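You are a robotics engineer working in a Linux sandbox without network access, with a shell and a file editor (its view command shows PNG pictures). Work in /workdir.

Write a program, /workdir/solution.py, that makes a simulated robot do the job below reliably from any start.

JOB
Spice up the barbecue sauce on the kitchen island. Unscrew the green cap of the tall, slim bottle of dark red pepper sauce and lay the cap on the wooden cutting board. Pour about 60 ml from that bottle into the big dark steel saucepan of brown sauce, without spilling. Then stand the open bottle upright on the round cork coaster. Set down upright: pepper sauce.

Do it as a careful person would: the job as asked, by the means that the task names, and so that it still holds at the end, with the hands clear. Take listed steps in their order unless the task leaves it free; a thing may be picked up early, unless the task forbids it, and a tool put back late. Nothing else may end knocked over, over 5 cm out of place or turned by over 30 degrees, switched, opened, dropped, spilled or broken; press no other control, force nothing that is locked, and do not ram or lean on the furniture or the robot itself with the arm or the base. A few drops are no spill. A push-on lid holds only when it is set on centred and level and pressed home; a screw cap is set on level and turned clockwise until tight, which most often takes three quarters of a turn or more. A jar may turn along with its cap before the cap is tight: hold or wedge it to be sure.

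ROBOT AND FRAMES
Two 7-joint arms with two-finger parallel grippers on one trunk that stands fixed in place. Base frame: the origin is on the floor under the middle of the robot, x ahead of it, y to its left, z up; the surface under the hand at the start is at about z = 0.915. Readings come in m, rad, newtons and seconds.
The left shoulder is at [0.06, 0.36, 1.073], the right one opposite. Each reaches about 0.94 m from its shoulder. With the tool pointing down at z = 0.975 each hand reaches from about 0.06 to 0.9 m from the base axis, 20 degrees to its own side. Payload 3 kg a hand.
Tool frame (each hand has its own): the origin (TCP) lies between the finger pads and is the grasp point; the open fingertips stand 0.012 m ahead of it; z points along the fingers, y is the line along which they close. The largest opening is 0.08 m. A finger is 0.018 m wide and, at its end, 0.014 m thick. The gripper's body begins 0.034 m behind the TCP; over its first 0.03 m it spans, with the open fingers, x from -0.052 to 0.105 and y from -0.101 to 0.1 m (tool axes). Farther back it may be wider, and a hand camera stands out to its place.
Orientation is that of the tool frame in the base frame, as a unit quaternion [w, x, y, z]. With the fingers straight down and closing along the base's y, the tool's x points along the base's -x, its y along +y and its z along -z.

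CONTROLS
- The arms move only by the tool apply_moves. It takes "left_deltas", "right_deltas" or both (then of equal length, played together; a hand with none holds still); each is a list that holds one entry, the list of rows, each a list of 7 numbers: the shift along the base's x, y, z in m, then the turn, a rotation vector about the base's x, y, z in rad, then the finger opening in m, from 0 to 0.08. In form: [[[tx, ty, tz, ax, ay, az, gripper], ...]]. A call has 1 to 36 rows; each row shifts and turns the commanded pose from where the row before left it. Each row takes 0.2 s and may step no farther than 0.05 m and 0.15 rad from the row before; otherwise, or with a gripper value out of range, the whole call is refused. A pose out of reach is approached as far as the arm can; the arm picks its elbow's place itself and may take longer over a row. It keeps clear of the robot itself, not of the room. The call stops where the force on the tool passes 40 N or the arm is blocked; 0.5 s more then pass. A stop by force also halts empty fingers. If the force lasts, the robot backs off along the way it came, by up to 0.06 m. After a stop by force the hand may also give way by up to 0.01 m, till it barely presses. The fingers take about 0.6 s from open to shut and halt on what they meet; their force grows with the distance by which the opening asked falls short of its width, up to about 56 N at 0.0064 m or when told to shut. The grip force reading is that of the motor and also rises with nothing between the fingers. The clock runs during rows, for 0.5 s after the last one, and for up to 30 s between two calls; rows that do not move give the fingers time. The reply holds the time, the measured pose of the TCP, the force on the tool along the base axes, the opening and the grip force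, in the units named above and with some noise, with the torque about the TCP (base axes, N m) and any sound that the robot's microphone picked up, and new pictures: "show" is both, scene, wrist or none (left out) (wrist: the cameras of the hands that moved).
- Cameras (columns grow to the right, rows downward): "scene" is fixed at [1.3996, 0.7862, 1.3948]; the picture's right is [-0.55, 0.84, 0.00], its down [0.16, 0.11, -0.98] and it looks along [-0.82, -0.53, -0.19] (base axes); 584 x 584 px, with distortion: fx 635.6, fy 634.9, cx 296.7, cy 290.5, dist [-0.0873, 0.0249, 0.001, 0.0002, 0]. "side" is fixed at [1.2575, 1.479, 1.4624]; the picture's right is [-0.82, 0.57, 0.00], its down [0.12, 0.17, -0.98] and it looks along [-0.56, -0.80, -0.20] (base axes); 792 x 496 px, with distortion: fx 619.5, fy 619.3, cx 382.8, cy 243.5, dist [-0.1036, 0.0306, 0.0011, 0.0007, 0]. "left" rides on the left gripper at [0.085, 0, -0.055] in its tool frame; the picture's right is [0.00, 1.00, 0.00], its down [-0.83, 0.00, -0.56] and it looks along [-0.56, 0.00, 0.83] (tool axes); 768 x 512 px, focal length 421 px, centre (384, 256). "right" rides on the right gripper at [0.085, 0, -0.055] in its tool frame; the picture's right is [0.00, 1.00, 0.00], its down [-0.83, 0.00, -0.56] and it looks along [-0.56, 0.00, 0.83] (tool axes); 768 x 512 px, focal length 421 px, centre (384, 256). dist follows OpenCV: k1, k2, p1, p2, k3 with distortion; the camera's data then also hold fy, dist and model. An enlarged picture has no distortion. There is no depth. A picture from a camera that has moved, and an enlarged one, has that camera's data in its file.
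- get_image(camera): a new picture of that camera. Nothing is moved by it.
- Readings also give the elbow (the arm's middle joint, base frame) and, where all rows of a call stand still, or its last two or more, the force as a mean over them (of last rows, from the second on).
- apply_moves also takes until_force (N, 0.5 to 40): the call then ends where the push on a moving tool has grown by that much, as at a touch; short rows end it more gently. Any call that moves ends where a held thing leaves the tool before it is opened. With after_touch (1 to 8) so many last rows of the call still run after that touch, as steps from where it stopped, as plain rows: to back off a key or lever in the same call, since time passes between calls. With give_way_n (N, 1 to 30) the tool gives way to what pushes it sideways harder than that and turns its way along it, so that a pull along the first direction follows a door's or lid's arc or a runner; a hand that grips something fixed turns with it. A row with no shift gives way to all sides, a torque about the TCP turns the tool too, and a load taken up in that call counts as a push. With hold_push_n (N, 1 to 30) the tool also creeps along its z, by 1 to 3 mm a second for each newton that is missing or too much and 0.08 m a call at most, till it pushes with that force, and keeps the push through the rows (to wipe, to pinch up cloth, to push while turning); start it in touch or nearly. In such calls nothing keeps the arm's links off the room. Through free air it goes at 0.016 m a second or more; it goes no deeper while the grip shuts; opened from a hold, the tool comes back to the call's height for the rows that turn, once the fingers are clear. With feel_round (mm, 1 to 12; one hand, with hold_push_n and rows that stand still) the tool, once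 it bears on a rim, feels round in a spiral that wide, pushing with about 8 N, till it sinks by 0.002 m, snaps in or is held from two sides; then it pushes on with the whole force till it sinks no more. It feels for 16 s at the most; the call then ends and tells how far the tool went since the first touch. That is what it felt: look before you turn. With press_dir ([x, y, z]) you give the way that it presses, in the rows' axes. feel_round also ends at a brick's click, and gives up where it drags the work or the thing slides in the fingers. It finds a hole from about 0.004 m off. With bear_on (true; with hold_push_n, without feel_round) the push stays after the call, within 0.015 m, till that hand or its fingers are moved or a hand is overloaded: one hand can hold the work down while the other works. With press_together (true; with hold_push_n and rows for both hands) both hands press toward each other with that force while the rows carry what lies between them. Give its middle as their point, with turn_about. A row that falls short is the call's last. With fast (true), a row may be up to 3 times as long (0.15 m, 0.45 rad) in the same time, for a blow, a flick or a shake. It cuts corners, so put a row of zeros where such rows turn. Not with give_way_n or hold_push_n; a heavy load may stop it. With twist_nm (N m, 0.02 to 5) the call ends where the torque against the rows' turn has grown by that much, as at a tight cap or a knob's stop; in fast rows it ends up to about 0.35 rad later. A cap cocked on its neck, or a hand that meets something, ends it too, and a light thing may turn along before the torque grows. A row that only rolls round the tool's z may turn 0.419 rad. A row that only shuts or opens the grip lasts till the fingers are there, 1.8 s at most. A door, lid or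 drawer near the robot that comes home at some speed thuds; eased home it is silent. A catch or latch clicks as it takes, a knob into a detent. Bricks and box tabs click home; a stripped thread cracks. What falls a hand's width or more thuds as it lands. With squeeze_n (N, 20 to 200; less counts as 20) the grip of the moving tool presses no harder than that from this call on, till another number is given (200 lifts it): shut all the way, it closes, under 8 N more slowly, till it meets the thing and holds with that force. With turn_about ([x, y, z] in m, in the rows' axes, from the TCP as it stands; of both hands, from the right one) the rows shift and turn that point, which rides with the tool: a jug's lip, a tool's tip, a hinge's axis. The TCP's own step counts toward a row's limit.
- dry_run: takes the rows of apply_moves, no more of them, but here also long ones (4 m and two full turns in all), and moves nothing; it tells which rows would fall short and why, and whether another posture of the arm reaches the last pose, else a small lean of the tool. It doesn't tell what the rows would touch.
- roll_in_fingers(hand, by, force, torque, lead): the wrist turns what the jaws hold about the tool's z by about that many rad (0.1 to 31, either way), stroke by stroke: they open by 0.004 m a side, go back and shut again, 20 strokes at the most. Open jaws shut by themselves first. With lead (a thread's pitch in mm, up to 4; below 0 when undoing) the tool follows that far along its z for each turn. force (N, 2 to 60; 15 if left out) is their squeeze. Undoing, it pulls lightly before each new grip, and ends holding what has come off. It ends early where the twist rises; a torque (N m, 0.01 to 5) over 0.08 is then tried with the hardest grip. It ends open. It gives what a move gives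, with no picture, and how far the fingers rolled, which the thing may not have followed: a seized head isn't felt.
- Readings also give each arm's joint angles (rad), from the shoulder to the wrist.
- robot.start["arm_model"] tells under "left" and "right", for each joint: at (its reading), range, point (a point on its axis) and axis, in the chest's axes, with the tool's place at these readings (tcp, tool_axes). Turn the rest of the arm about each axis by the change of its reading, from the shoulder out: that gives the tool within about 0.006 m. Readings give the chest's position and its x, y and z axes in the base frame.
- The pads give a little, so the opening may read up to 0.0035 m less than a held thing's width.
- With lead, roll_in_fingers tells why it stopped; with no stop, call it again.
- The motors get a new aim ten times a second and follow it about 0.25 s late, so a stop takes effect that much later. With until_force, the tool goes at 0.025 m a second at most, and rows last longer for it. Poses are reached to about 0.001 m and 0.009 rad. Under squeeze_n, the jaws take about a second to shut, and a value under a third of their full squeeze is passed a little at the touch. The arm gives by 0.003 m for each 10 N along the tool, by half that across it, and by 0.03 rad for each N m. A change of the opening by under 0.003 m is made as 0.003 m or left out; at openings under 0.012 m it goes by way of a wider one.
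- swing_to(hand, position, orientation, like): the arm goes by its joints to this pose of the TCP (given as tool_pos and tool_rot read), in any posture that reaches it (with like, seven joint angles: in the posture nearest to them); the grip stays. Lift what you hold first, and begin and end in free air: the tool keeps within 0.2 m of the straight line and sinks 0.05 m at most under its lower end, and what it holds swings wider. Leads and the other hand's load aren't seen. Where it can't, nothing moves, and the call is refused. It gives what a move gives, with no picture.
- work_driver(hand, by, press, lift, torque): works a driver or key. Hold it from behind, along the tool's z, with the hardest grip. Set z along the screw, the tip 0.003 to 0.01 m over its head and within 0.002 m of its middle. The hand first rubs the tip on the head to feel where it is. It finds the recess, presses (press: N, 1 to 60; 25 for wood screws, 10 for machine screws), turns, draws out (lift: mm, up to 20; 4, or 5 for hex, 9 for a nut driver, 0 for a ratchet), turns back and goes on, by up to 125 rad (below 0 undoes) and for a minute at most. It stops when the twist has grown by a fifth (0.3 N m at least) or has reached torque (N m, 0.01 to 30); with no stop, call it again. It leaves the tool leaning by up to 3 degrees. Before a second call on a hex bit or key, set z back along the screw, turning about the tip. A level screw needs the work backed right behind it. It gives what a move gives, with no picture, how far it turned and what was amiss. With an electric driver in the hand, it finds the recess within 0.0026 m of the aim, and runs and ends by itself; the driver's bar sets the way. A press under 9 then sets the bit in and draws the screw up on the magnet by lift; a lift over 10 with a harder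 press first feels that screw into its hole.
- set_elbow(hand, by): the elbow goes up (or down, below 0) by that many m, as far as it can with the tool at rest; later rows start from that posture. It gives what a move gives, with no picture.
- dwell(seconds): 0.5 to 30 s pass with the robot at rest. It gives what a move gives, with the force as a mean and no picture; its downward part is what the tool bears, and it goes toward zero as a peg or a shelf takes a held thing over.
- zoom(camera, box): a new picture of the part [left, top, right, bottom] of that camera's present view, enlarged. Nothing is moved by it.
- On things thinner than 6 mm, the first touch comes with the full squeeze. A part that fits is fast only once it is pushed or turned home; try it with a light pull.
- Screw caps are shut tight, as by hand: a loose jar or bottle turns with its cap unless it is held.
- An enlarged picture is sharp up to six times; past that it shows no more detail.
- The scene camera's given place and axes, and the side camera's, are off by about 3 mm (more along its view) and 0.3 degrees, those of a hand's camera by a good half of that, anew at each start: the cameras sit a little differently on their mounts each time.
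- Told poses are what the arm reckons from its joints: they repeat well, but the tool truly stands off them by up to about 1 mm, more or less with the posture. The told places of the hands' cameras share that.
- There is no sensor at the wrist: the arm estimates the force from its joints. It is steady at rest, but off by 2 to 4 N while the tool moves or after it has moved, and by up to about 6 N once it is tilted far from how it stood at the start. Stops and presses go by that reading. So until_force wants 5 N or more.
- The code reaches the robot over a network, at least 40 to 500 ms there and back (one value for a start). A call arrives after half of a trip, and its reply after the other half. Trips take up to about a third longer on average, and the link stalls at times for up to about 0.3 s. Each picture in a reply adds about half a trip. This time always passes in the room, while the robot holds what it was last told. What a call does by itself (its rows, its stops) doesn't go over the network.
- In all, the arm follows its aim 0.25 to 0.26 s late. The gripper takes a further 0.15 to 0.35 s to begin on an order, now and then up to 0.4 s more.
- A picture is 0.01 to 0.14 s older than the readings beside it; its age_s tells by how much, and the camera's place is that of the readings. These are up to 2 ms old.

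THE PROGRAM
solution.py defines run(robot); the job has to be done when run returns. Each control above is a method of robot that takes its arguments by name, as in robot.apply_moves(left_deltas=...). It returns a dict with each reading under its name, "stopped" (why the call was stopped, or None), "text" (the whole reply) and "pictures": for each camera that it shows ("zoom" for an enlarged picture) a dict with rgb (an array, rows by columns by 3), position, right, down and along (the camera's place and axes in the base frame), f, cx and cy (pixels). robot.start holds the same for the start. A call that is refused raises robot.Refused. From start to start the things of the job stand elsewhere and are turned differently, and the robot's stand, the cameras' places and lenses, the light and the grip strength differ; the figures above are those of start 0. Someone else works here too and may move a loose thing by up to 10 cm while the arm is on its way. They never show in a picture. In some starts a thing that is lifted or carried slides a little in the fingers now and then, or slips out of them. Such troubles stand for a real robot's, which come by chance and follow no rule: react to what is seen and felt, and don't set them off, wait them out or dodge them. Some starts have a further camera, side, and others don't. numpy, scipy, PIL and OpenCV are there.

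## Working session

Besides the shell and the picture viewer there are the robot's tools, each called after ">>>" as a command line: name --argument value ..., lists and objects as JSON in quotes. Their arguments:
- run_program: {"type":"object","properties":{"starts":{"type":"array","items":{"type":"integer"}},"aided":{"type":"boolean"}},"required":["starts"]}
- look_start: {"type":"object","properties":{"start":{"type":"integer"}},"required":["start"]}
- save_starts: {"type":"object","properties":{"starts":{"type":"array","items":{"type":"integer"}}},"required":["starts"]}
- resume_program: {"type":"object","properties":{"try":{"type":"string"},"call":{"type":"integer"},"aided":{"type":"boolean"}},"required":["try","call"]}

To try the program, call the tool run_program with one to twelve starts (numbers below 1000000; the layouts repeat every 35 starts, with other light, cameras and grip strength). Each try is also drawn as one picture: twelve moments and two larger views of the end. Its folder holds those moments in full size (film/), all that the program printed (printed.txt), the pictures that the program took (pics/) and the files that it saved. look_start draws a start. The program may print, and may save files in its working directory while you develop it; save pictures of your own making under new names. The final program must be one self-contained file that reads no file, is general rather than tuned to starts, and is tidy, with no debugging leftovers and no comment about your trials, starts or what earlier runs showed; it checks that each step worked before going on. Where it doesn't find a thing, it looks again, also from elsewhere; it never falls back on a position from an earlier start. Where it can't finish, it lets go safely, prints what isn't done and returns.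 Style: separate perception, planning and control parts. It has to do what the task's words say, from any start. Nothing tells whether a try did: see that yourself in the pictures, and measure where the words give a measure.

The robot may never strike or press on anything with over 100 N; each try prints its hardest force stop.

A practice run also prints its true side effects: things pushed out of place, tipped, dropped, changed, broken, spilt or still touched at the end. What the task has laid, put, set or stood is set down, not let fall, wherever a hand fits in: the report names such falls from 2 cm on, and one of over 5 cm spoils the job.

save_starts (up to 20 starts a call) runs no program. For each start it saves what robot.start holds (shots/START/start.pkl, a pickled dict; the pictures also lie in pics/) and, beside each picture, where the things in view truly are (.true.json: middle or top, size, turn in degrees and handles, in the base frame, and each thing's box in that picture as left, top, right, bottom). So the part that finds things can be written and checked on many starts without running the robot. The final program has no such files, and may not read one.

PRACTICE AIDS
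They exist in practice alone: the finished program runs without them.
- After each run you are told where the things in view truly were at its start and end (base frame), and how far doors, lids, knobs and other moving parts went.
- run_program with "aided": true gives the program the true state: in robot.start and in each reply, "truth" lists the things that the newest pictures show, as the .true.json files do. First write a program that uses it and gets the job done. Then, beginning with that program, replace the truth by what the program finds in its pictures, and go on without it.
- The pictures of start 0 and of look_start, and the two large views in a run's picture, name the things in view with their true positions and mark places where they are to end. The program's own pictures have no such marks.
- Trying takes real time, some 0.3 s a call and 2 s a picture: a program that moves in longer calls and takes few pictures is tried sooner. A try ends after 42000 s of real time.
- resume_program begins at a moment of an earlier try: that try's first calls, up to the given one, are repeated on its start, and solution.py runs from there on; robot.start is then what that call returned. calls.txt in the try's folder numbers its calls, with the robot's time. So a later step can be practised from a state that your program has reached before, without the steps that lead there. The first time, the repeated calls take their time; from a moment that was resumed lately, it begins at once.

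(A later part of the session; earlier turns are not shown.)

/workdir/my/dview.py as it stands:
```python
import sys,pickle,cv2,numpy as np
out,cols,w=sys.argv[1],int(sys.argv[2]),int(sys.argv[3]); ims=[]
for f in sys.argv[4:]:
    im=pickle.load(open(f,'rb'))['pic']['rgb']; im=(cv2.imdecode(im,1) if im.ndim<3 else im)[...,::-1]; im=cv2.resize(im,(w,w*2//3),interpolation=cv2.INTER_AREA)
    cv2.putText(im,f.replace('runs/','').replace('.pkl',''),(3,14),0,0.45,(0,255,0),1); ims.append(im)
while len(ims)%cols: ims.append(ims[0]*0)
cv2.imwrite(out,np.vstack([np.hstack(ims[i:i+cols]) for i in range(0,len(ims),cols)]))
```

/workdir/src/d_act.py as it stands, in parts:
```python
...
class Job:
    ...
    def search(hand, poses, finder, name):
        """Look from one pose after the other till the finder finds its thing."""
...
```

View /workdir/runs/014_start4144/film.png

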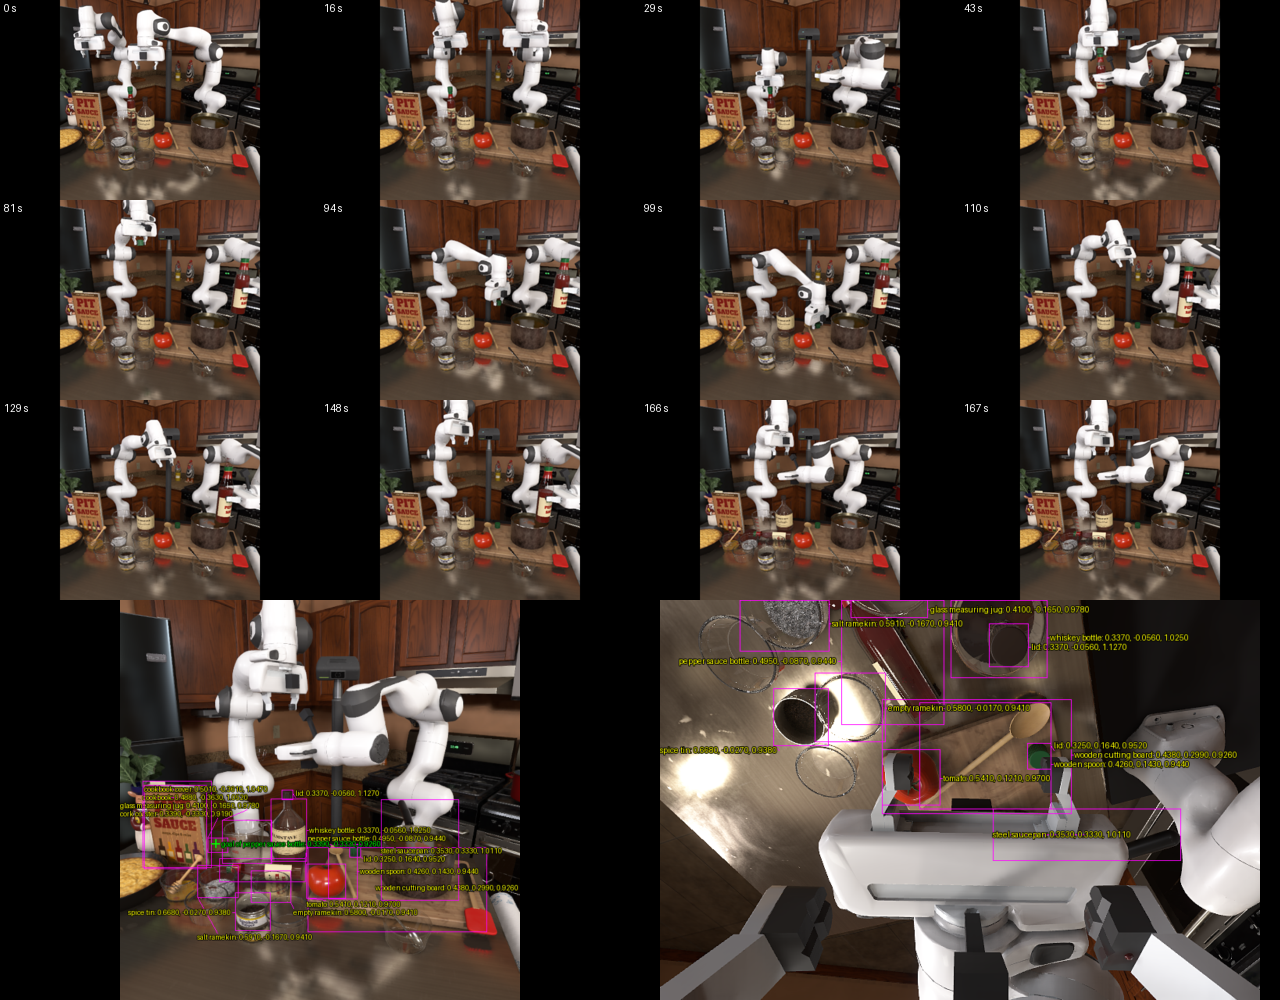

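```bash
cd /workdir && cat > my/hand2.py <<'E'
import glob,re,sys
for run in sorted(glob.glob(sys.argv[1])):
    L=open(run+'/log.txt').read().split('\n')
    i=[k for k,l in enumerate(L) if 'pic' in l and 'pass_to_right.grip_from_above' in l]
    if not i: continue
    k=i[-1]; ih=re.search(r'inhand (\[.*?\])',L[k]).group(1); nxt=[l for l in L[k:] if l.startswith('#')][:2]
    after=[l for l in L[k:] if ' pic' in l and 'stand_bottle' in l and 'inhand' in l]
    lf=[l for l in L[:k] if 'pic' in l and ' left pass_to_right' in l][-1]
    cap=[l for l in L if 'pic' in l and 'lift_bottle.grip_from_above' in l][-1]
    print(run[5:].ljust(14),'cap',re.search(r'inhand (\[.*?\])',cap).group(1) if 'inhand' in cap else '','L',re.search(r'tilt \d+ inhand \[.*?\]',lf).group(0),'R',ih,re.search(r'w\S+ g\S+',nxt[0]).group(0),re.search(r'F\[.*?\] w\S+',nxt[1]).group(0),re.search(r'tilt \d+ inhand \[.*?\]',after[0]).group(0) if after else '')
E
python my/hand2.py 'runs/01[234]*' | sed 's/inhand//g; s/  */ /g'; python my/dview.py my/t.png 3 640 runs/014_start4144/d_2[345]*
```

```text
012_start13 cap [ -2. -2. 102.] L tilt 0 [20. 1. 1.] R [ -2. 1. 104.] w0.029 g46.6 F[3.5, 0.7, 0.4] w0.08 tilt 2 [ -6. -1. 104.]
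012_start14 cap [ 1. 2. 104.] L tilt 0 [1. 0. 3.] R [ 1. 1. 103.] w0.028 g51.9 F[-2.1, 1.9, -1.8] w0.08 tilt 2 [ 4. -0. 103.]
012_start15 cap [ -1. -1. 103.] L tilt 0 [22. 0. 0.] R [ -0. 1. 101.] w0.0287 g57.4 F[0.6, 1.0, -4.1] w0.0801 tilt 0 [ -1. 0. 101.]
012_start18 cap [ 1. 1. 103.] L tilt 1 [23. 0. 2.] R [ 0. 2. 101.] w0.0291 g42.2 F[4.0, -1.2, 0.0] w0.0795 tilt 0 [ -0. 0. 101.]
012_start19 cap [ -0. -0. 103.] L tilt 0 [22. -1. 1.] R [ 0. 3. 101.] w0.029 g53.9 F[-1.8, 1.0, -4.0] w0.08 tilt 2 [ 3. 1. 102.]
012_start20 cap [ 2. 1. 104.] L tilt 1 [22. 0. 4.] R [ 1. 3. 101.] w0.029 g45.9 F[-1.3, 0.4, 0.1] w0.0798 tilt 0 [ -0. -1. 101.]
012_start21 cap [ -0. 1. 104.] L tilt 0 [21. 0. 1.] R [ 0. 2. 101.] w0.0282 g49.2 F[-0.8, 0.2, -1.0] w0.08 tilt 0 [ 0. 0. 101.]
012_start8 cap [ 2. -1. 103.] L tilt 1 [21. 0. 3.] R [ 3. -0. 102.] w0.0288 g43.9 F[-1.7, 3.3, 0.0] w0.0796 tilt 1 [ 4. -0. 102.]
013_start16 cap [ 1. -1. 104.] L tilt 0 [18. -0. 3.] R [ -2. -1. 105.] w0.0281 g56.6 F[-5.0, -3.2, 0.9] w0.0798 tilt 0 [ -3. 0. 105.]
013_start17 cap [ -0. -1. 103.] L tilt 0 [19. 0. 2.] R [ -4. -0. 106.] w0.028 g45.9 F[-0.9, 2.5, -1.6] w0.0798 tilt 0 [ -3. -0. 106.]
013_start18 cap [ 0. 1. 104.] L tilt 0 [23. -0. 2.] R [ 1. 0. 101.] w0.0286 g42.1 F[2.7, 0.6, 1.4] w0.0795 tilt 0 [ 0. 0. 101.]
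013_start19 cap [ -0. -0. 103.] L tilt 0 [21. 1. 1.] R [ -2. 0. 103.] w0.0284 g53.8 F[-3.6, 0.4, -2.7] w0.0796 tilt 0 [ -2. 0. 103.]
013_start23 cap [ 1. 0. 104.] L tilt 0 [20. 1. 2.] R [ -1. 1. 104.] w0.0288 g53.4 F[-1.2, 1.9, 0.5] w0.08 tilt 0 [ -1. 1. 104.]
013_start24 cap [ -1. -2. 104.] L tilt 1 [11. -0. 2.] R [ -4. -0. 104.] w0.0281 g47.9 F[0.0, 1.2, -1.5] w0.0798 tilt 1 [ -4. 0. 105.]
013_start25 cap [ 1. 1. 105.] L tilt 0 [6. 0. 4.] R [ 1. -0. 105.] w0.0281 g49.9 F[4.0, 0.8, -0.3] w0.0798 tilt 1 [ -1. -0. 104.]
013_start26 cap [ -0. 1. 104.] L tilt 1 [-10. 1. 2.] R [ -2. 2. 103.] w0.0281 g47.2 F[-3.0, -1.9, -1.6] w0.0798 tilt 1 [ -1. -0. 102.]
013_start27 cap [ -1. -0. 104.] L tilt 0 [17. -0. 3.] R [ -3. -0. 105.] w0.0281 g47.9 F[0.7, -3.1, -1.7] w0.0797 tilt 0 [ -3. 0. 104.]
013_start28 cap [ 1. 0. 104.] L tilt 0 [21. 0. 2.] R [ -1. -0. 102.] w0.0282 g54.5 F[-5.0, -1.8, -5.9] w0.0799 tilt 0 [ -1. 0. 103.]
013_start29 cap [ -1. -1. 103.] L tilt 0 [21. -1. -0.] R [ -2. -0. 102.] w0.0289 g46.2 F[-1.1, -1.4, 0.3] w0.0799 tilt 0 [ -2. 2. 101.]
013_start31 cap [ 1. -2. 103.] L tilt 0 [21. -0. 2.] R [ -1. -1. 103.] w0.0289 g54.4 F[-0.2, -1.6, -1.4] w0.08 tilt 0 [ -0. 1. 103.]
014_start1036 cap [ 3. 0. 103.] L tilt 0 [19. 0. 2.] R [ 0. 1. 104.] w0.028 g56.1 F[-1.4, 0.5, 4.1] w0.0798 tilt 1 [ -0. -0. 104.]
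014_start2071 cap [ 1. 1. 103.] L tilt 0 [21. -0. 1.] R [ 0. 1. 102.] w0.0281 g58.1 F[-2.2, -0.7, 0.0] w0.0798 tilt 0 [ -1. 0. 102.]
014_start3108 cap [ 3. 2. 104.] L tilt 0 [ 6. -0. 2.] R [ 3. 0. 99.] w0.0282 g40.6 F[-1.0, 0.8, -1.2] w0.0797 tilt 0 [ 3. 0. 100.]
014_start32 cap [ -1. -2. 104.] L tilt 0 [-2. -1. 2.] R [ -1. -1. 101.] w0.0288 g57.0 F[-0.6, -1.0, 1.8] w0.08 tilt 0 [ -1. 0. 102.]
014_start33 cap [ 0. 1. 104.] L tilt 0 [22. -1. 3.] R [ -0. 1. 102.] w0.0289 g53.6 F[-2.5, 1.3, 1.1] w0.0799 tilt 0 [ -1. 1. 102.]
014_start34 cap [ 0. 0. 104.] L tilt 0 [22. -0. 2.] R [ -3. -1. 102.] w0.0281 g53.3 F[-0.7, 0.9, 0.7] w0.0799 tilt 0 [ -2. 1. 103.]
014_start4144 cap [ -1. 1. 104.] L tilt 0 [19. -0. 0.] R [ -5. 1. 103.] w0.0282 g43.7 F[-9.1, 5.3, -8.0] w0.0789 
014_start5180 cap [ 2. 3. 104.] L tilt 0 [25. -0. 2.] R [ 2. 2. 99.] w0.0285 g51.9 F[-0.9, -1.9, 1.7] w0.0801 tilt 1 [ 2. 1. 100.]
014_start6217 cap [ 0. -1. 104.] L tilt 0 [21. 0. 1.] R [ -1. -1. 102.] w0.029 g45.3 F[2.3, 3.6, 1.8] w0.08 tilt 0 [ -1. -0. 102.]
014_start7250 cap [ -0. -1. 104.] L tilt 0 [22. 0. -1.] R [ -2. -2. 101.] w0.0281 g47.9 F[-2.2, -3.5, 0.5] w0.08 tilt 0 [ -2. 1. 102.]
```

View /workdir/my/t.png

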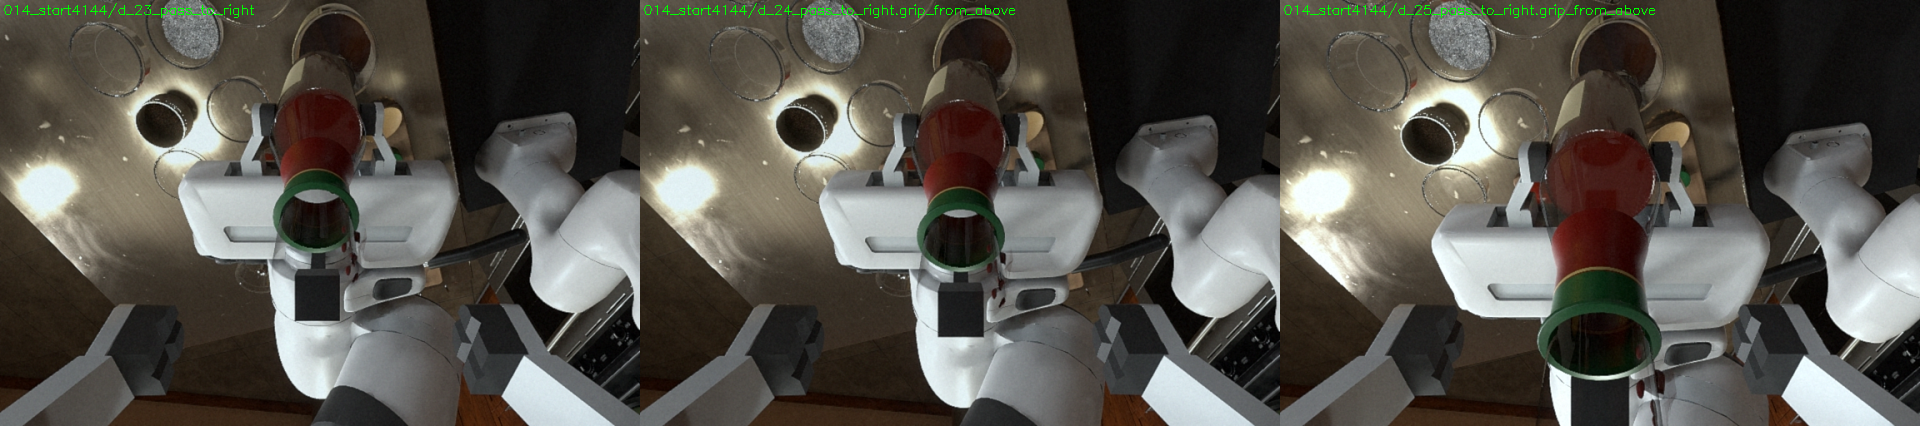

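```bash
cd /workdir && sed -n '74,80p' runs/014_start4144/calls.txt && cat > solution.py <<'E'
import numpy as np, cv2
def run(robot):
    def show(tag, r):
        b=[(t['centre'],t.get('tilt')) for t in r.get('truth',[]) if t['name']=='pepper sauce bottle']
        print(tag, r.get('time_s'), *[(h[0], r.get(h+'_tool_pos'), r.get(h+'_width'), r.get(h+'_finger_force'), r.get(h+'_ft_force')) for h in ('left','right')], b, r.get('stopped'))
    def pics(n):
        ims=[]
        for c in ('right','left','scene'):
            r=robot.get_image(camera=c); im=r['pictures'][c]['rgb'][...,::-1]
            ims.append(cv2.resize(im,(im.shape[1]*400//im.shape[0],400)))
            if c=='right': print([(t['centre'],t.get('tilt')) for t in r.get('truth',[]) if t['name']=='pepper sauce bottle'])
        cv2.imwrite(f'p{n}.png',np.hstack(ims))
    show('start',robot.start); pics(0)
    r=robot.apply_moves(left_deltas=[[[0,0,0,0,0,0,.08]]]); show('open',r); print(r['text'][-600:]); pics(1)
    r=robot.dwell(seconds=1); show('dwell',r); pics(2)
E
```

```text
74 159.9 s get_image
75 161.4 s apply_moves
76 162.6 s apply_moves
77 163.9 s apply_moves
78 164.7 s apply_moves
79 166.1 s apply_moves
80 166.2 s get_image
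```

>>> resume_program --try "014_start4144" --call 75 --aided true

```text
start 4144: the program ran to its end; ended at 166 s after 11 calls; force stops 0; side effects: pepper sauce is still touched; picture: runs/015_start4144/film.png
truly, at the start (base frame, m): pepper sauce bottle middle [0.264, -0.182, 1.041], turned 104.0 degrees; wooden cutting board middle [0.438, 0.299, 0.926], turned 90.0 degrees; steel saucepan middle [0.353, 0.333, 1.011], turned -169.0 degrees; cork coaster middle [0.339, -0.333, 0.919], turned -16.0 degrees; lid middle [0.363, -0.037, 1.127], turned 94.0 degrees; banded bunch of collard greens middle [0.413, -0.539, 1.115], turned 90.0 degrees; lid middle [0.264, -0.182, 1.156], turned 104.0 degrees; whiskey bottle middle [0.363, -0.037, 1.025], turned 94.0 degrees; cookbook middle [0.488, -0.363, 1.052], turned 93.0 degrees; first chapters of the cookbook middle [0.496, -0.362, 1.046], turned to 0.0 degrees (shut 0.0, open 165.0); cookbook cover middle [0.501, -0.361, 1.047], turned to 0.0 degrees (shut 0.0, open 175.0); glass measuring jug middle [0.411, -0.16, 0.978], turned 95.0 degrees; tomato middle [0.541, 0.121, 0.97]; empty ramekin middle [0.532, -0.004, 0.941], turned 90.0 degrees; wooden spoon middle [0.426, 0.143, 0.944], turned -157.0 degrees; pig-shaped vase middle [0.387, -0.56, 1.03], turned 128.0 degrees
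truly, at the end (base frame, m): pepper sauce bottle middle [0.387, -0.054, 1.298], turned 111.0 degrees; wooden cutting board middle [0.438, 0.299, 0.926], turned 90.0 degrees; steel saucepan middle [0.353, 0.333, 1.011], turned -169.0 degrees; cork coaster middle [0.339, -0.333, 0.919], turned -16.0 degrees; lid middle [0.363, -0.037, 1.127], turned 94.0 degrees; whiskey bottle middle [0.363, -0.037, 1.025], turned 94.0 degrees; glass measuring jug middle [0.411, -0.16, 0.978], turned 95.0 degrees; empty ramekin middle [0.532, -0.004, 0.941], turned 90.0 degrees; wooden spoon middle [0.426, 0.143, 0.944], turned -157.0 degrees; tomato middle [0.541, 0.121, 0.97]; lid middle [0.325, 0.164, 0.952], turned -19.0 degrees; salt ramekin middle [0.552, -0.133, 0.941], turned 90.0 degrees; cookbook middle [0.488, -0.363, 1.052], turned 93.0 degrees; cookbook cover middle [0.501, -0.361, 1.047], turned to 0.0 degrees (shut 0.0, open 175.0); first chapters of the cookbook middle [0.496, -0.362, 1.046], turned to 0.0 degrees (shut 0.0, open 165.0); honey dipper middle [0.578, -0.24, 0.962], turned 88.0 degrees
truly, parts that move: first chapters of the cookbook turns from 0 (shut) to 165 (open) degrees: 0 at the start, 0 to 0 on the way, 0 at the end; cookbook cover turns from 0 (shut) to 175 (open) degrees: 0 at the start, 0 to 0 on the way, 0 at the end
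start 161.4 ('l', [0.381, -0.0496, 1.2796], 0.0564, 39.4, [-0.8, 0.0, -8.4]) ('r', [0.3802, -0.0548, 1.4012], 0.0282, 43.9, [-1.2, -0.4, -0.5]) [([0.381, -0.05, 1.298], 0)] None
[([0.381, -0.05, 1.298], 0)]
open 163.2 ('l', [0.377, -0.0497, 1.2795], 0.0789, 0.2, [-9.7, 4.2, -8.1]) ('r', [0.3842, -0.0575, 1.4014], 0.0282, 44.3, [9.4, -4.1, -0.2]) [([0.387, -0.054, 1.298], 1)] None
005, 2.309, 1.649, 1.395, 1.121]
left_elbow: [0.044, 0.371, 1.3988]
right_tool_pos: [0.3842, -0.0575, 1.4014]
right_tool_rot: [0.006, -0.569, 0.822, -0.01]
right_ft_force: [9.4, -4.1, -0.2]
right_mean force: [6.4, -3.44, -0.25]
right_ft_torque: [-0.29, -0.35, -0.13]
right_width: 0.0282
right_finger_force: 44.3
right_joint angles: [0.389, -0.201, 0.302, 1.412, 0.042, 1.913, -0.511]
right_elbow: [0.0639, -0.3319, 1.398]
left joints allow a turn about the tool's z of: [4.712, -0.873]
chest position: [0.0001, 0.0, 1.073]
chest axes: [[1.0, 0.0, -0.0001], [0.0, 1.0, 0.0001], [0.0001, -0.0001, 1.0]]
[([0.387, -0.054, 1.298], 1)]
dwell 165.3 ('l', [0.377, -0.0496, 1.2796], 0.0789, 0.1, [-9.7, 4.2, -7.9]) ('r', [0.3841, -0.0574, 1.4014], 0.0282, 44.1, [9.3, -4.1, -0.3]) [([0.387, -0.054, 1.298], 1)] None
[([0.387, -0.054, 1.298], 1)]
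```

```bash
cd /workdir && ls && ls runs/015_start4144 && cat src/d_act.py
```

```text
my
pics
runs
shots
solution.py
src
start0
calls.txt
film
film.png
p0.png
p1.png
p2.png
pics
printed.txt
solution.py


# ======================================================================================
# Control
# ======================================================================================

OPEN = 0.08
ATTEMPTS = 5

Sighting = namedtuple("Sighting", "view foot")


class Stuck(Exception):
    """A step of the job can't be done."""


class Hand:
    """One arm with its gripper and camera. It keeps track of the pose that it was last told."""

    def __init__(self, robot, side, readings):
        self.robot, self.side, self.readings = robot, side, readings
        self.aim = self.pose
        self.opening = OPEN

    @property
    def pose(self):
        w, x, y, z = self.readings[f"{self.side}_tool_rot"]
        return Pose(np.array(self.readings[f"{self.side}_tool_pos"]), Rotation.from_quat([x, y, z, w]).as_matrix())

    @property
    def wrist_angle(self):
        return np.degrees(self.readings[f"{self.side}_joint angles"][6])

    @property
    def is_loaded(self):
        return self.opening == 0 and self.readings[f"{self.side}_width"] > 0.01

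    def holds(self, radius):
        """Whether the shut fingers stand as far apart as a round thing of this radius is wide."""
        return self.opening == 0 and -0.004 < self.readings[f"{self.side}_width"] - 2 * radius < 0.003

    def look(self):
        return View(self.robot.get_image(camera=self.side)["pictures"][self.side])

    def play(self, rows, **options):
        """Run rows; tell whether all of them ran."""
        for first in range(0, len(rows), 36):
            deltas = {f"{self.side}_deltas": [rows[first:first + 36]]}
            self.readings.update(self.robot.apply_moves(**deltas, **options))
            if self.readings["stopped"] or "out of reach" in self.readings["text"]:
                self.aim = self.pose
                return False
        return True

    def move(self, *poses, pace=0.03, spin=7.0, **options):
        """Go through the poses in straight lines; tell whether the hand got to the last."""
        rows = []
        for pose in poses:
            rows += rows_between(self.aim, pose, self.opening, pace, spin)
            self.aim = pose
        return self.play(rows, **options)

    def go(self, *poses, **options):
        if not self.move(*poses, **options):
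            raise Stuck(f"the {self.side} arm didn't get where it was sent ({self.readings['stopped']})")

    def at(self, z):
        """The present aim at another height."""
        return Pose(at_height(self.aim.place, z), self.aim.axes)

    def back(self, distance):
        """The present aim, drawn back along the fingers."""
        return Pose(self.aim.place - distance * self.aim.axes[:, 2], self.aim.axes)

    def touch_down(self, z, leeway):
        """Sink till the held thing stands; tell whether it does, with the hand at z or within the leeway over it."""
        for _ in range(ATTEMPTS):
            before = self.pose.place[2]
            if self.move(self.at(z - 0.012), pace=0.003, until_force=5):
                return False
            if self.pose.place[2] < z + 0.004 or before - self.pose.place[2] < 0.002:
                return self.pose.place[2] < z + leeway
        return False

    def grip(self, opening):
        self.opening = opening
        self.play([[0, 0, 0, 0, 0, 0, opening]])

    def unscrew(self):
        """Turn what the fingers hold anticlockwise; tell whether it came off."""
        self.readings.update(self.robot.roll_in_fingers(hand=self.side, by=-12, force=40, torque=2, lead=-3))
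        self.aim = self.pose
        return "come off" in (self.readings["stopped"] or "")

    def wait(self, seconds):
        self.readings.update(self.robot.dwell(seconds=seconds))


class Job:
    """The steps of the job, and what is known of the things between them."""

    def __init__(self, robot):
        readings = dict(robot.start)
        self.left, self.right = Hand(robot, "left", readings), Hand(robot, "right", readings)
        self.home = self.coaster = self.board = self.pan = None
        self.left_grip_h = BODY_GRIP_H
        self.cap_is_off = False
        self.poured = 0.0

    @staticmethod
    def search(hand, poses, finder, name):
        """Look from one pose after the other till the finder finds its thing."""
        for pose in poses:
            hand.move(pose, pace=0.02)
            found = finder(hand.look())
            if found is not None:
                return found
        raise Stuck(f"the {name} wasn't found")

    def survey(self):
        left, right = self.left, self.right
        self.board = self.search(left, survey_poses("left"), find_board, "cutting board")
        views = view_poses("left", self.board.middle, 0, TRAVEL_Z, 0.5)
        self.board = self.search(left, views, find_board, "cutting board")
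        self.pan = self.search(left, views + survey_poses("left"), find_pan, "saucepan")
        self.coaster = self.search(right, survey_poses("right"), find_coaster, "coaster")
        left.go(Pose(np.array([0.46, 0.28, 1.36]), pointing_down(70)),
                Pose(np.array([0.47, 0.20, 1.30]), pointing_level(HANDOVER_HEADING)))

    def grip_from_above(self, foot, body, grip_h, radius, hovers, axes):
        """Come down on a green top with the right hand, aiming anew from each hover, and grip it."""
        right = self.right
        for hover in hovers:
            right.go(Pose(foot + (grip_h + hover) * UP, axes))
            seen = find_green(right.look(), body, foot[2])
            if seen is None or flat_distance(seen, foot) > 0.015:
                return False
            foot = seen
        if not right.move(Pose(foot + grip_h * UP, axes), until_force=8):
            return False
        seen = find_green(right.look(), body, foot[2])
        if seen is not None and flat_distance(seen, foot) > 0.008:
            return False
        right.grip(0)
        return right.holds(radius)

    def lift_bottle(self):
        right = self.right
        for _ in range(ATTEMPTS):
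            self.home = self.search(right, survey_poses("right"),
                                    lambda view: find_green(view, CAPPED_TOP, COUNTER_Z), "pepper sauce")
            if self.grip_from_above(self.home, CAPPED_TOP, CARRY_GRIP_H, CAP_R, (0.11, 0.055), pointing_down()):
                if right.move(right.at(1.28), pace=0.015) and right.holds(CAP_R):
                    return
            right.grip(OPEN)
            right.go(right.at(1.28))
        raise Stuck("the bottle couldn't be picked up")

    def pass_to_left(self):
        left, right = self.left, self.right
        right.go(*reversed(way_down(self.home, pointing_down())), Pose(HANDOVER, pointing_down()), pace=0.02)
        if not right.holds(CAP_R):
            raise Stuck("the bottle slipped out of the fingers")
        axes = pointing_level(HANDOVER_HEADING)
        foot = HANDOVER - CARRY_GRIP_H * UP
        left.go(Pose(foot + (BODY_GRIP_H + 0.01) * UP - 0.06 * axes[:, 2], axes))
        grip = at_height(foot, self.sight_bottle(foot).foot[2] + BODY_GRIP_H)
        left.go(Pose(grip - 0.05 * axes[:, 2], axes))
        left.go(Pose(grip - 0.002 * axes[:, 2], axes), until_force=8)
        left.grip(0)
        if not left.holds(BODY_R):
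            raise Stuck("the left hand didn't get hold of the bottle")
        right.grip(OPEN)

    def sight_bottle(self, expected):
        """The left hand's view of the upright bottle before it, and where its foot is."""
        for _ in range(ATTEMPTS):
            view = self.left.look()
            foot = find_foot(view, expected)
            if foot is not None:
                return Sighting(view, foot)
            self.left.wait(1)
        raise Stuck("the bottle wasn't seen at the left hand")

    def sight_held_bottle(self):
        """The same for the bottle in the left hand; notes how far it has slid in the fingers."""
        grip = self.left.pose.place
        sighting = self.sight_bottle(grip - self.left_grip_h * UP)
        self.left_grip_h = grip[2] - sighting.foot[2]
        return sighting

    def gauge(self):
        """The volume in the upright bottle in the left hand, once the sauce has settled."""
        for _ in range(ATTEMPTS):
            self.left.wait(2)
            level = find_sauce_level(*self.sight_held_bottle())
            if level is not None:
                return volume_upright(level)
        raise Stuck("the sauce's level couldn't be read")

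    def unscrew_cap(self):
        left, right = self.left, self.right
        right.go(right.at(self.sight_held_bottle().foot[2] + CAP_GRIP_H))
        wound = right.wrist_angle
        if not any(right.unscrew() for _ in range(3)):
            raise Stuck("the cap didn't come off")
        self.cap_is_off = True
        right.grip(0)
        right.go(right.back(0.035), until_force=10)
        if not right.holds(CAP_R):
            raise Stuck("the cap isn't in the fingers")
        left.go(left.back(0.12), LEFT_ASIDE, pace=0.02)
        wound -= right.wrist_angle
        right.go(Pose(HANDOVER, turn(UP, -wound / 2) @ right.aim.axes), Pose(HANDOVER, pointing_down()))

    def board_views(self):
        return view_poses("right", self.board.middle, bearing(SHOULDER["right"], self.board.middle), 1.33, 0.54)

    def find_cap_spot(self, view):
        board, pan = find_board(view, self.board), find_pan(view, self.pan)
        if board is None or pan is None:
            return None
        self.board, self.pan = board, pan
        return choose_cap_spot(*map_bare_board(view, board), pan)

    def lay_cap(self):
        right = self.right
        standing = BOARD_Z + LOOSE_CAP_GRIP_H
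        for _ in range(ATTEMPTS):
            spot = self.search(right, self.board_views(), self.find_cap_spot, "bare place on the board")
            right.go(Pose(spot + 0.17 * UP, cap_laying_axes(spot, self.pan)))
            if room_at(*map_bare_board(right.look(), self.board), spot) > CAP_R + 0.005:
                right.go(right.at(standing + 0.022))
                if right.touch_down(standing, 0.016):
                    break
                right.go(right.at(BOARD_Z + 0.17))
        else:
            raise Stuck("the cap couldn't be set down on the board")
        right.grip(0.055)
        right.go(right.at(BOARD_Z + 0.17))
        right.opening = OPEN
        cap = self.search(right, [right.aim, *self.board_views()],
                          lambda view: find_green(view, LOOSE_CAP, BOARD_Z), "cap")
        right.go(self.board_views()[0])
        if flat_distance(cap, spot) > 0.02:
            raise Stuck("the cap didn't stay where it was laid")

    def look_for_pan(self):
        views = view_poses("right", self.pan, bearing(SHOULDER["right"], self.pan), 1.33, 0.5)
        self.pan = self.search(self.right, views, lambda view: find_pan(view, self.pan), "saucepan")
        return PourPath(self.pan, LIP_H - self.left_grip_h)

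    def pour_portion(self, tilts):
        """Tip the bottle through the tilts, once the pan is seen under its lip, and right it again."""
        left = self.left
        for _ in range(ATTEMPTS):
            path = self.look_for_pan()
            left.go(*[path.pose(tilt) for tilt in (0, 25, 50, tilts[0])], pace=0.02, spin=6)
            pan = find_pan(self.right.look(), self.pan)
            in_place = pan is not None and flat_distance(pan, self.pan) < 0.015
            if in_place:
                left.go(*[path.pose(tilt) for tilt in tilts[1:]])
            left.go(*[path.pose(tilt) for tilt in (50, 25, 0)], pace=0.02, spin=6)
            if in_place:
                return
        raise Stuck("the saucepan wasn't seen under the bottle")

    def pour(self):
        left = self.left
        flow = Flow()
        left.go(self.look_for_pan().pose(0), pace=0.02)
        full = volume = self.gauge()
        for portion in range(ATTEMPTS + 1):
            wanted = PORTION - self.poured if portion else 0.6 * PORTION
            self.pour_portion(flow.tilts(volume, wanted))
            before, volume = volume, self.gauge()
            flow.learn(before, wanted, before - volume)
            self.poured = full - volume
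            if self.poured > PORTION - 4:
                print(f"Poured {self.poured:.0f} ml.")
                return
        raise Stuck(f"only {self.poured:.0f} ml were poured")

    def release_left(self):
        self.left.grip(OPEN)
        self.left.go(self.left.back(0.15), LEFT_ASIDE)

    def pass_to_right(self):
        left, right = self.left, self.right
        above = Pose(HANDOVER + 0.055 * UP, pointing_down(HANDOVER_HEADING + 180))
        right.go(above)
        axes = pointing_level(HANDOVER_HEADING)
        grip = Pose(HANDOVER - (NECK_GRIP_H - self.left_grip_h) * UP, axes)
        left.go(Pose(grip.place - 0.15 * axes[:, 2], axes), grip, pace=0.02)
        views = [above, Pose(above.place, pointing_down(20))]
        for _ in range(ATTEMPTS):
            z = self.sight_held_bottle().foot[2]
            foot = self.search(right, views, lambda view: find_green(view, OPEN_TOP, z), "bottle's neck")
            if self.grip_from_above(foot, OPEN_TOP, NECK_GRIP_H, NECK_R, (0.047,), above.axes):
                self.release_left()
                return
            right.grip(OPEN)
            right.go(right.at(above.place[2]))
        raise Stuck("the right hand didn't get hold of the neck")

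    def lower_onto_coaster(self):
        """Bring the bottle down on the coaster, looking at it on the way; tell whether it stands on it."""
        right = self.right
        self.coaster = self.search(right, coaster_view_poses(self.coaster),
                                   lambda view: find_coaster(view, self.coaster), "coaster")
        axes = coaster_axes(self.coaster)
        hover = (NECK_GRIP_H + 0.04) * UP
        right.go(*way_down(self.coaster, axes), Pose(self.coaster + hover, axes), pace=0.02)
        if not right.holds(NECK_R):
            raise Stuck("the bottle slipped out of the fingers")
        seen = find_coaster_under_bottle(right.look(), self.coaster)
        if seen is None:
            return False
        self.coaster = seen
        right.go(Pose(self.coaster + hover, axes))
        return (right.touch_down(COASTER_Z + NECK_GRIP_H, 0.03)
                and find_coaster_under_bottle(right.look(), self.coaster) is not None)

    def stand_bottle(self):
        right = self.right
        for _ in range(ATTEMPTS):
            if self.lower_onto_coaster():
                right.grip(OPEN)
                right.go(right.at(1.28))
                foot = self.search(right, [right.aim, *coaster_view_poses(self.coaster)],
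                                   lambda view: find_green(view, OPEN_TOP, COASTER_Z), "standing bottle")
                if flat_distance(foot, self.coaster) < COASTER_R - BODY_R - 0.003:
                    return
                if not self.grip_from_above(foot, OPEN_TOP, NECK_GRIP_H, NECK_R, (0.055,), right.aim.axes):
                    break
            right.go(*reversed(way_down(right.aim.place, right.aim.axes)), pace=0.02)
        raise Stuck("the bottle couldn't be stood on the coaster")

    def put_down(self, place, axes, grip_h):
        """Stand what the right hand holds on a place, by touch alone, and let go of it."""
        right = self.right
        right.go(*reversed(way_down(right.aim.place, right.aim.axes)), *way_down(place, axes), pace=0.02)
        if not right.touch_down(place[2] + grip_h, 0.03):
            raise Stuck("no place was found to stand it on")
        right.grip(OPEN)
        right.go(right.at(1.28))

    def let_go(self):
        """Stand what the hands hold on the coaster or where the bottle stood, and open them."""
        left, right = self.left, self.right
        left.aim, right.aim = left.pose, right.pose
        if left.is_loaded and self.cap_is_off:
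            left.go(Pose(left.at(LEFT_ASIDE.place[2]).place, pointing_level(bearing((0, 0), left.aim.axes[:, 2]))))
            if right.is_loaded:
                left.go(left.back(0.03), LEFT_ASIDE, pace=0.02)
                self.put_down(self.home, pointing_down(), LOOSE_CAP_GRIP_H)
            right.grip(OPEN)
            self.pass_to_right()
        elif left.is_loaded:
            right.grip(0)
            if not right.is_loaded:
                raise Stuck("the right hand didn't get hold of the bottle")
            self.release_left()
        if right.is_loaded and self.cap_is_off:
            self.put_down(self.coaster, coaster_axes(self.coaster), NECK_GRIP_H)
        elif right.is_loaded:
            self.put_down(self.home, pointing_down(), CARRY_GRIP_H)
        left.grip(OPEN)
        right.grip(OPEN)


def run(robot):
    job = Job(robot)
    to_do = [("unscrew the cap", [job.survey, job.lift_bottle, job.pass_to_left, job.unscrew_cap]),
             ("lay the cap on the board", [job.lay_cap]),
             ("pour the sauce", [job.pour]),
             ("stand the bottle on the coaster", [job.pass_to_right, job.stand_bottle])]
    try:
        while to_do:
            for step in to_do[0][1]:
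                step()
            del to_do[0]
    except (Stuck, robot.Refused) as why:
        print(f"Stopped: {why}. Not done: {', '.join(name for name, _ in to_do)}.")
        try:
            job.let_go()
        except (Stuck, robot.Refused) as why:
            print(f"Still holding on, so as to drop nothing: {why}.")
```

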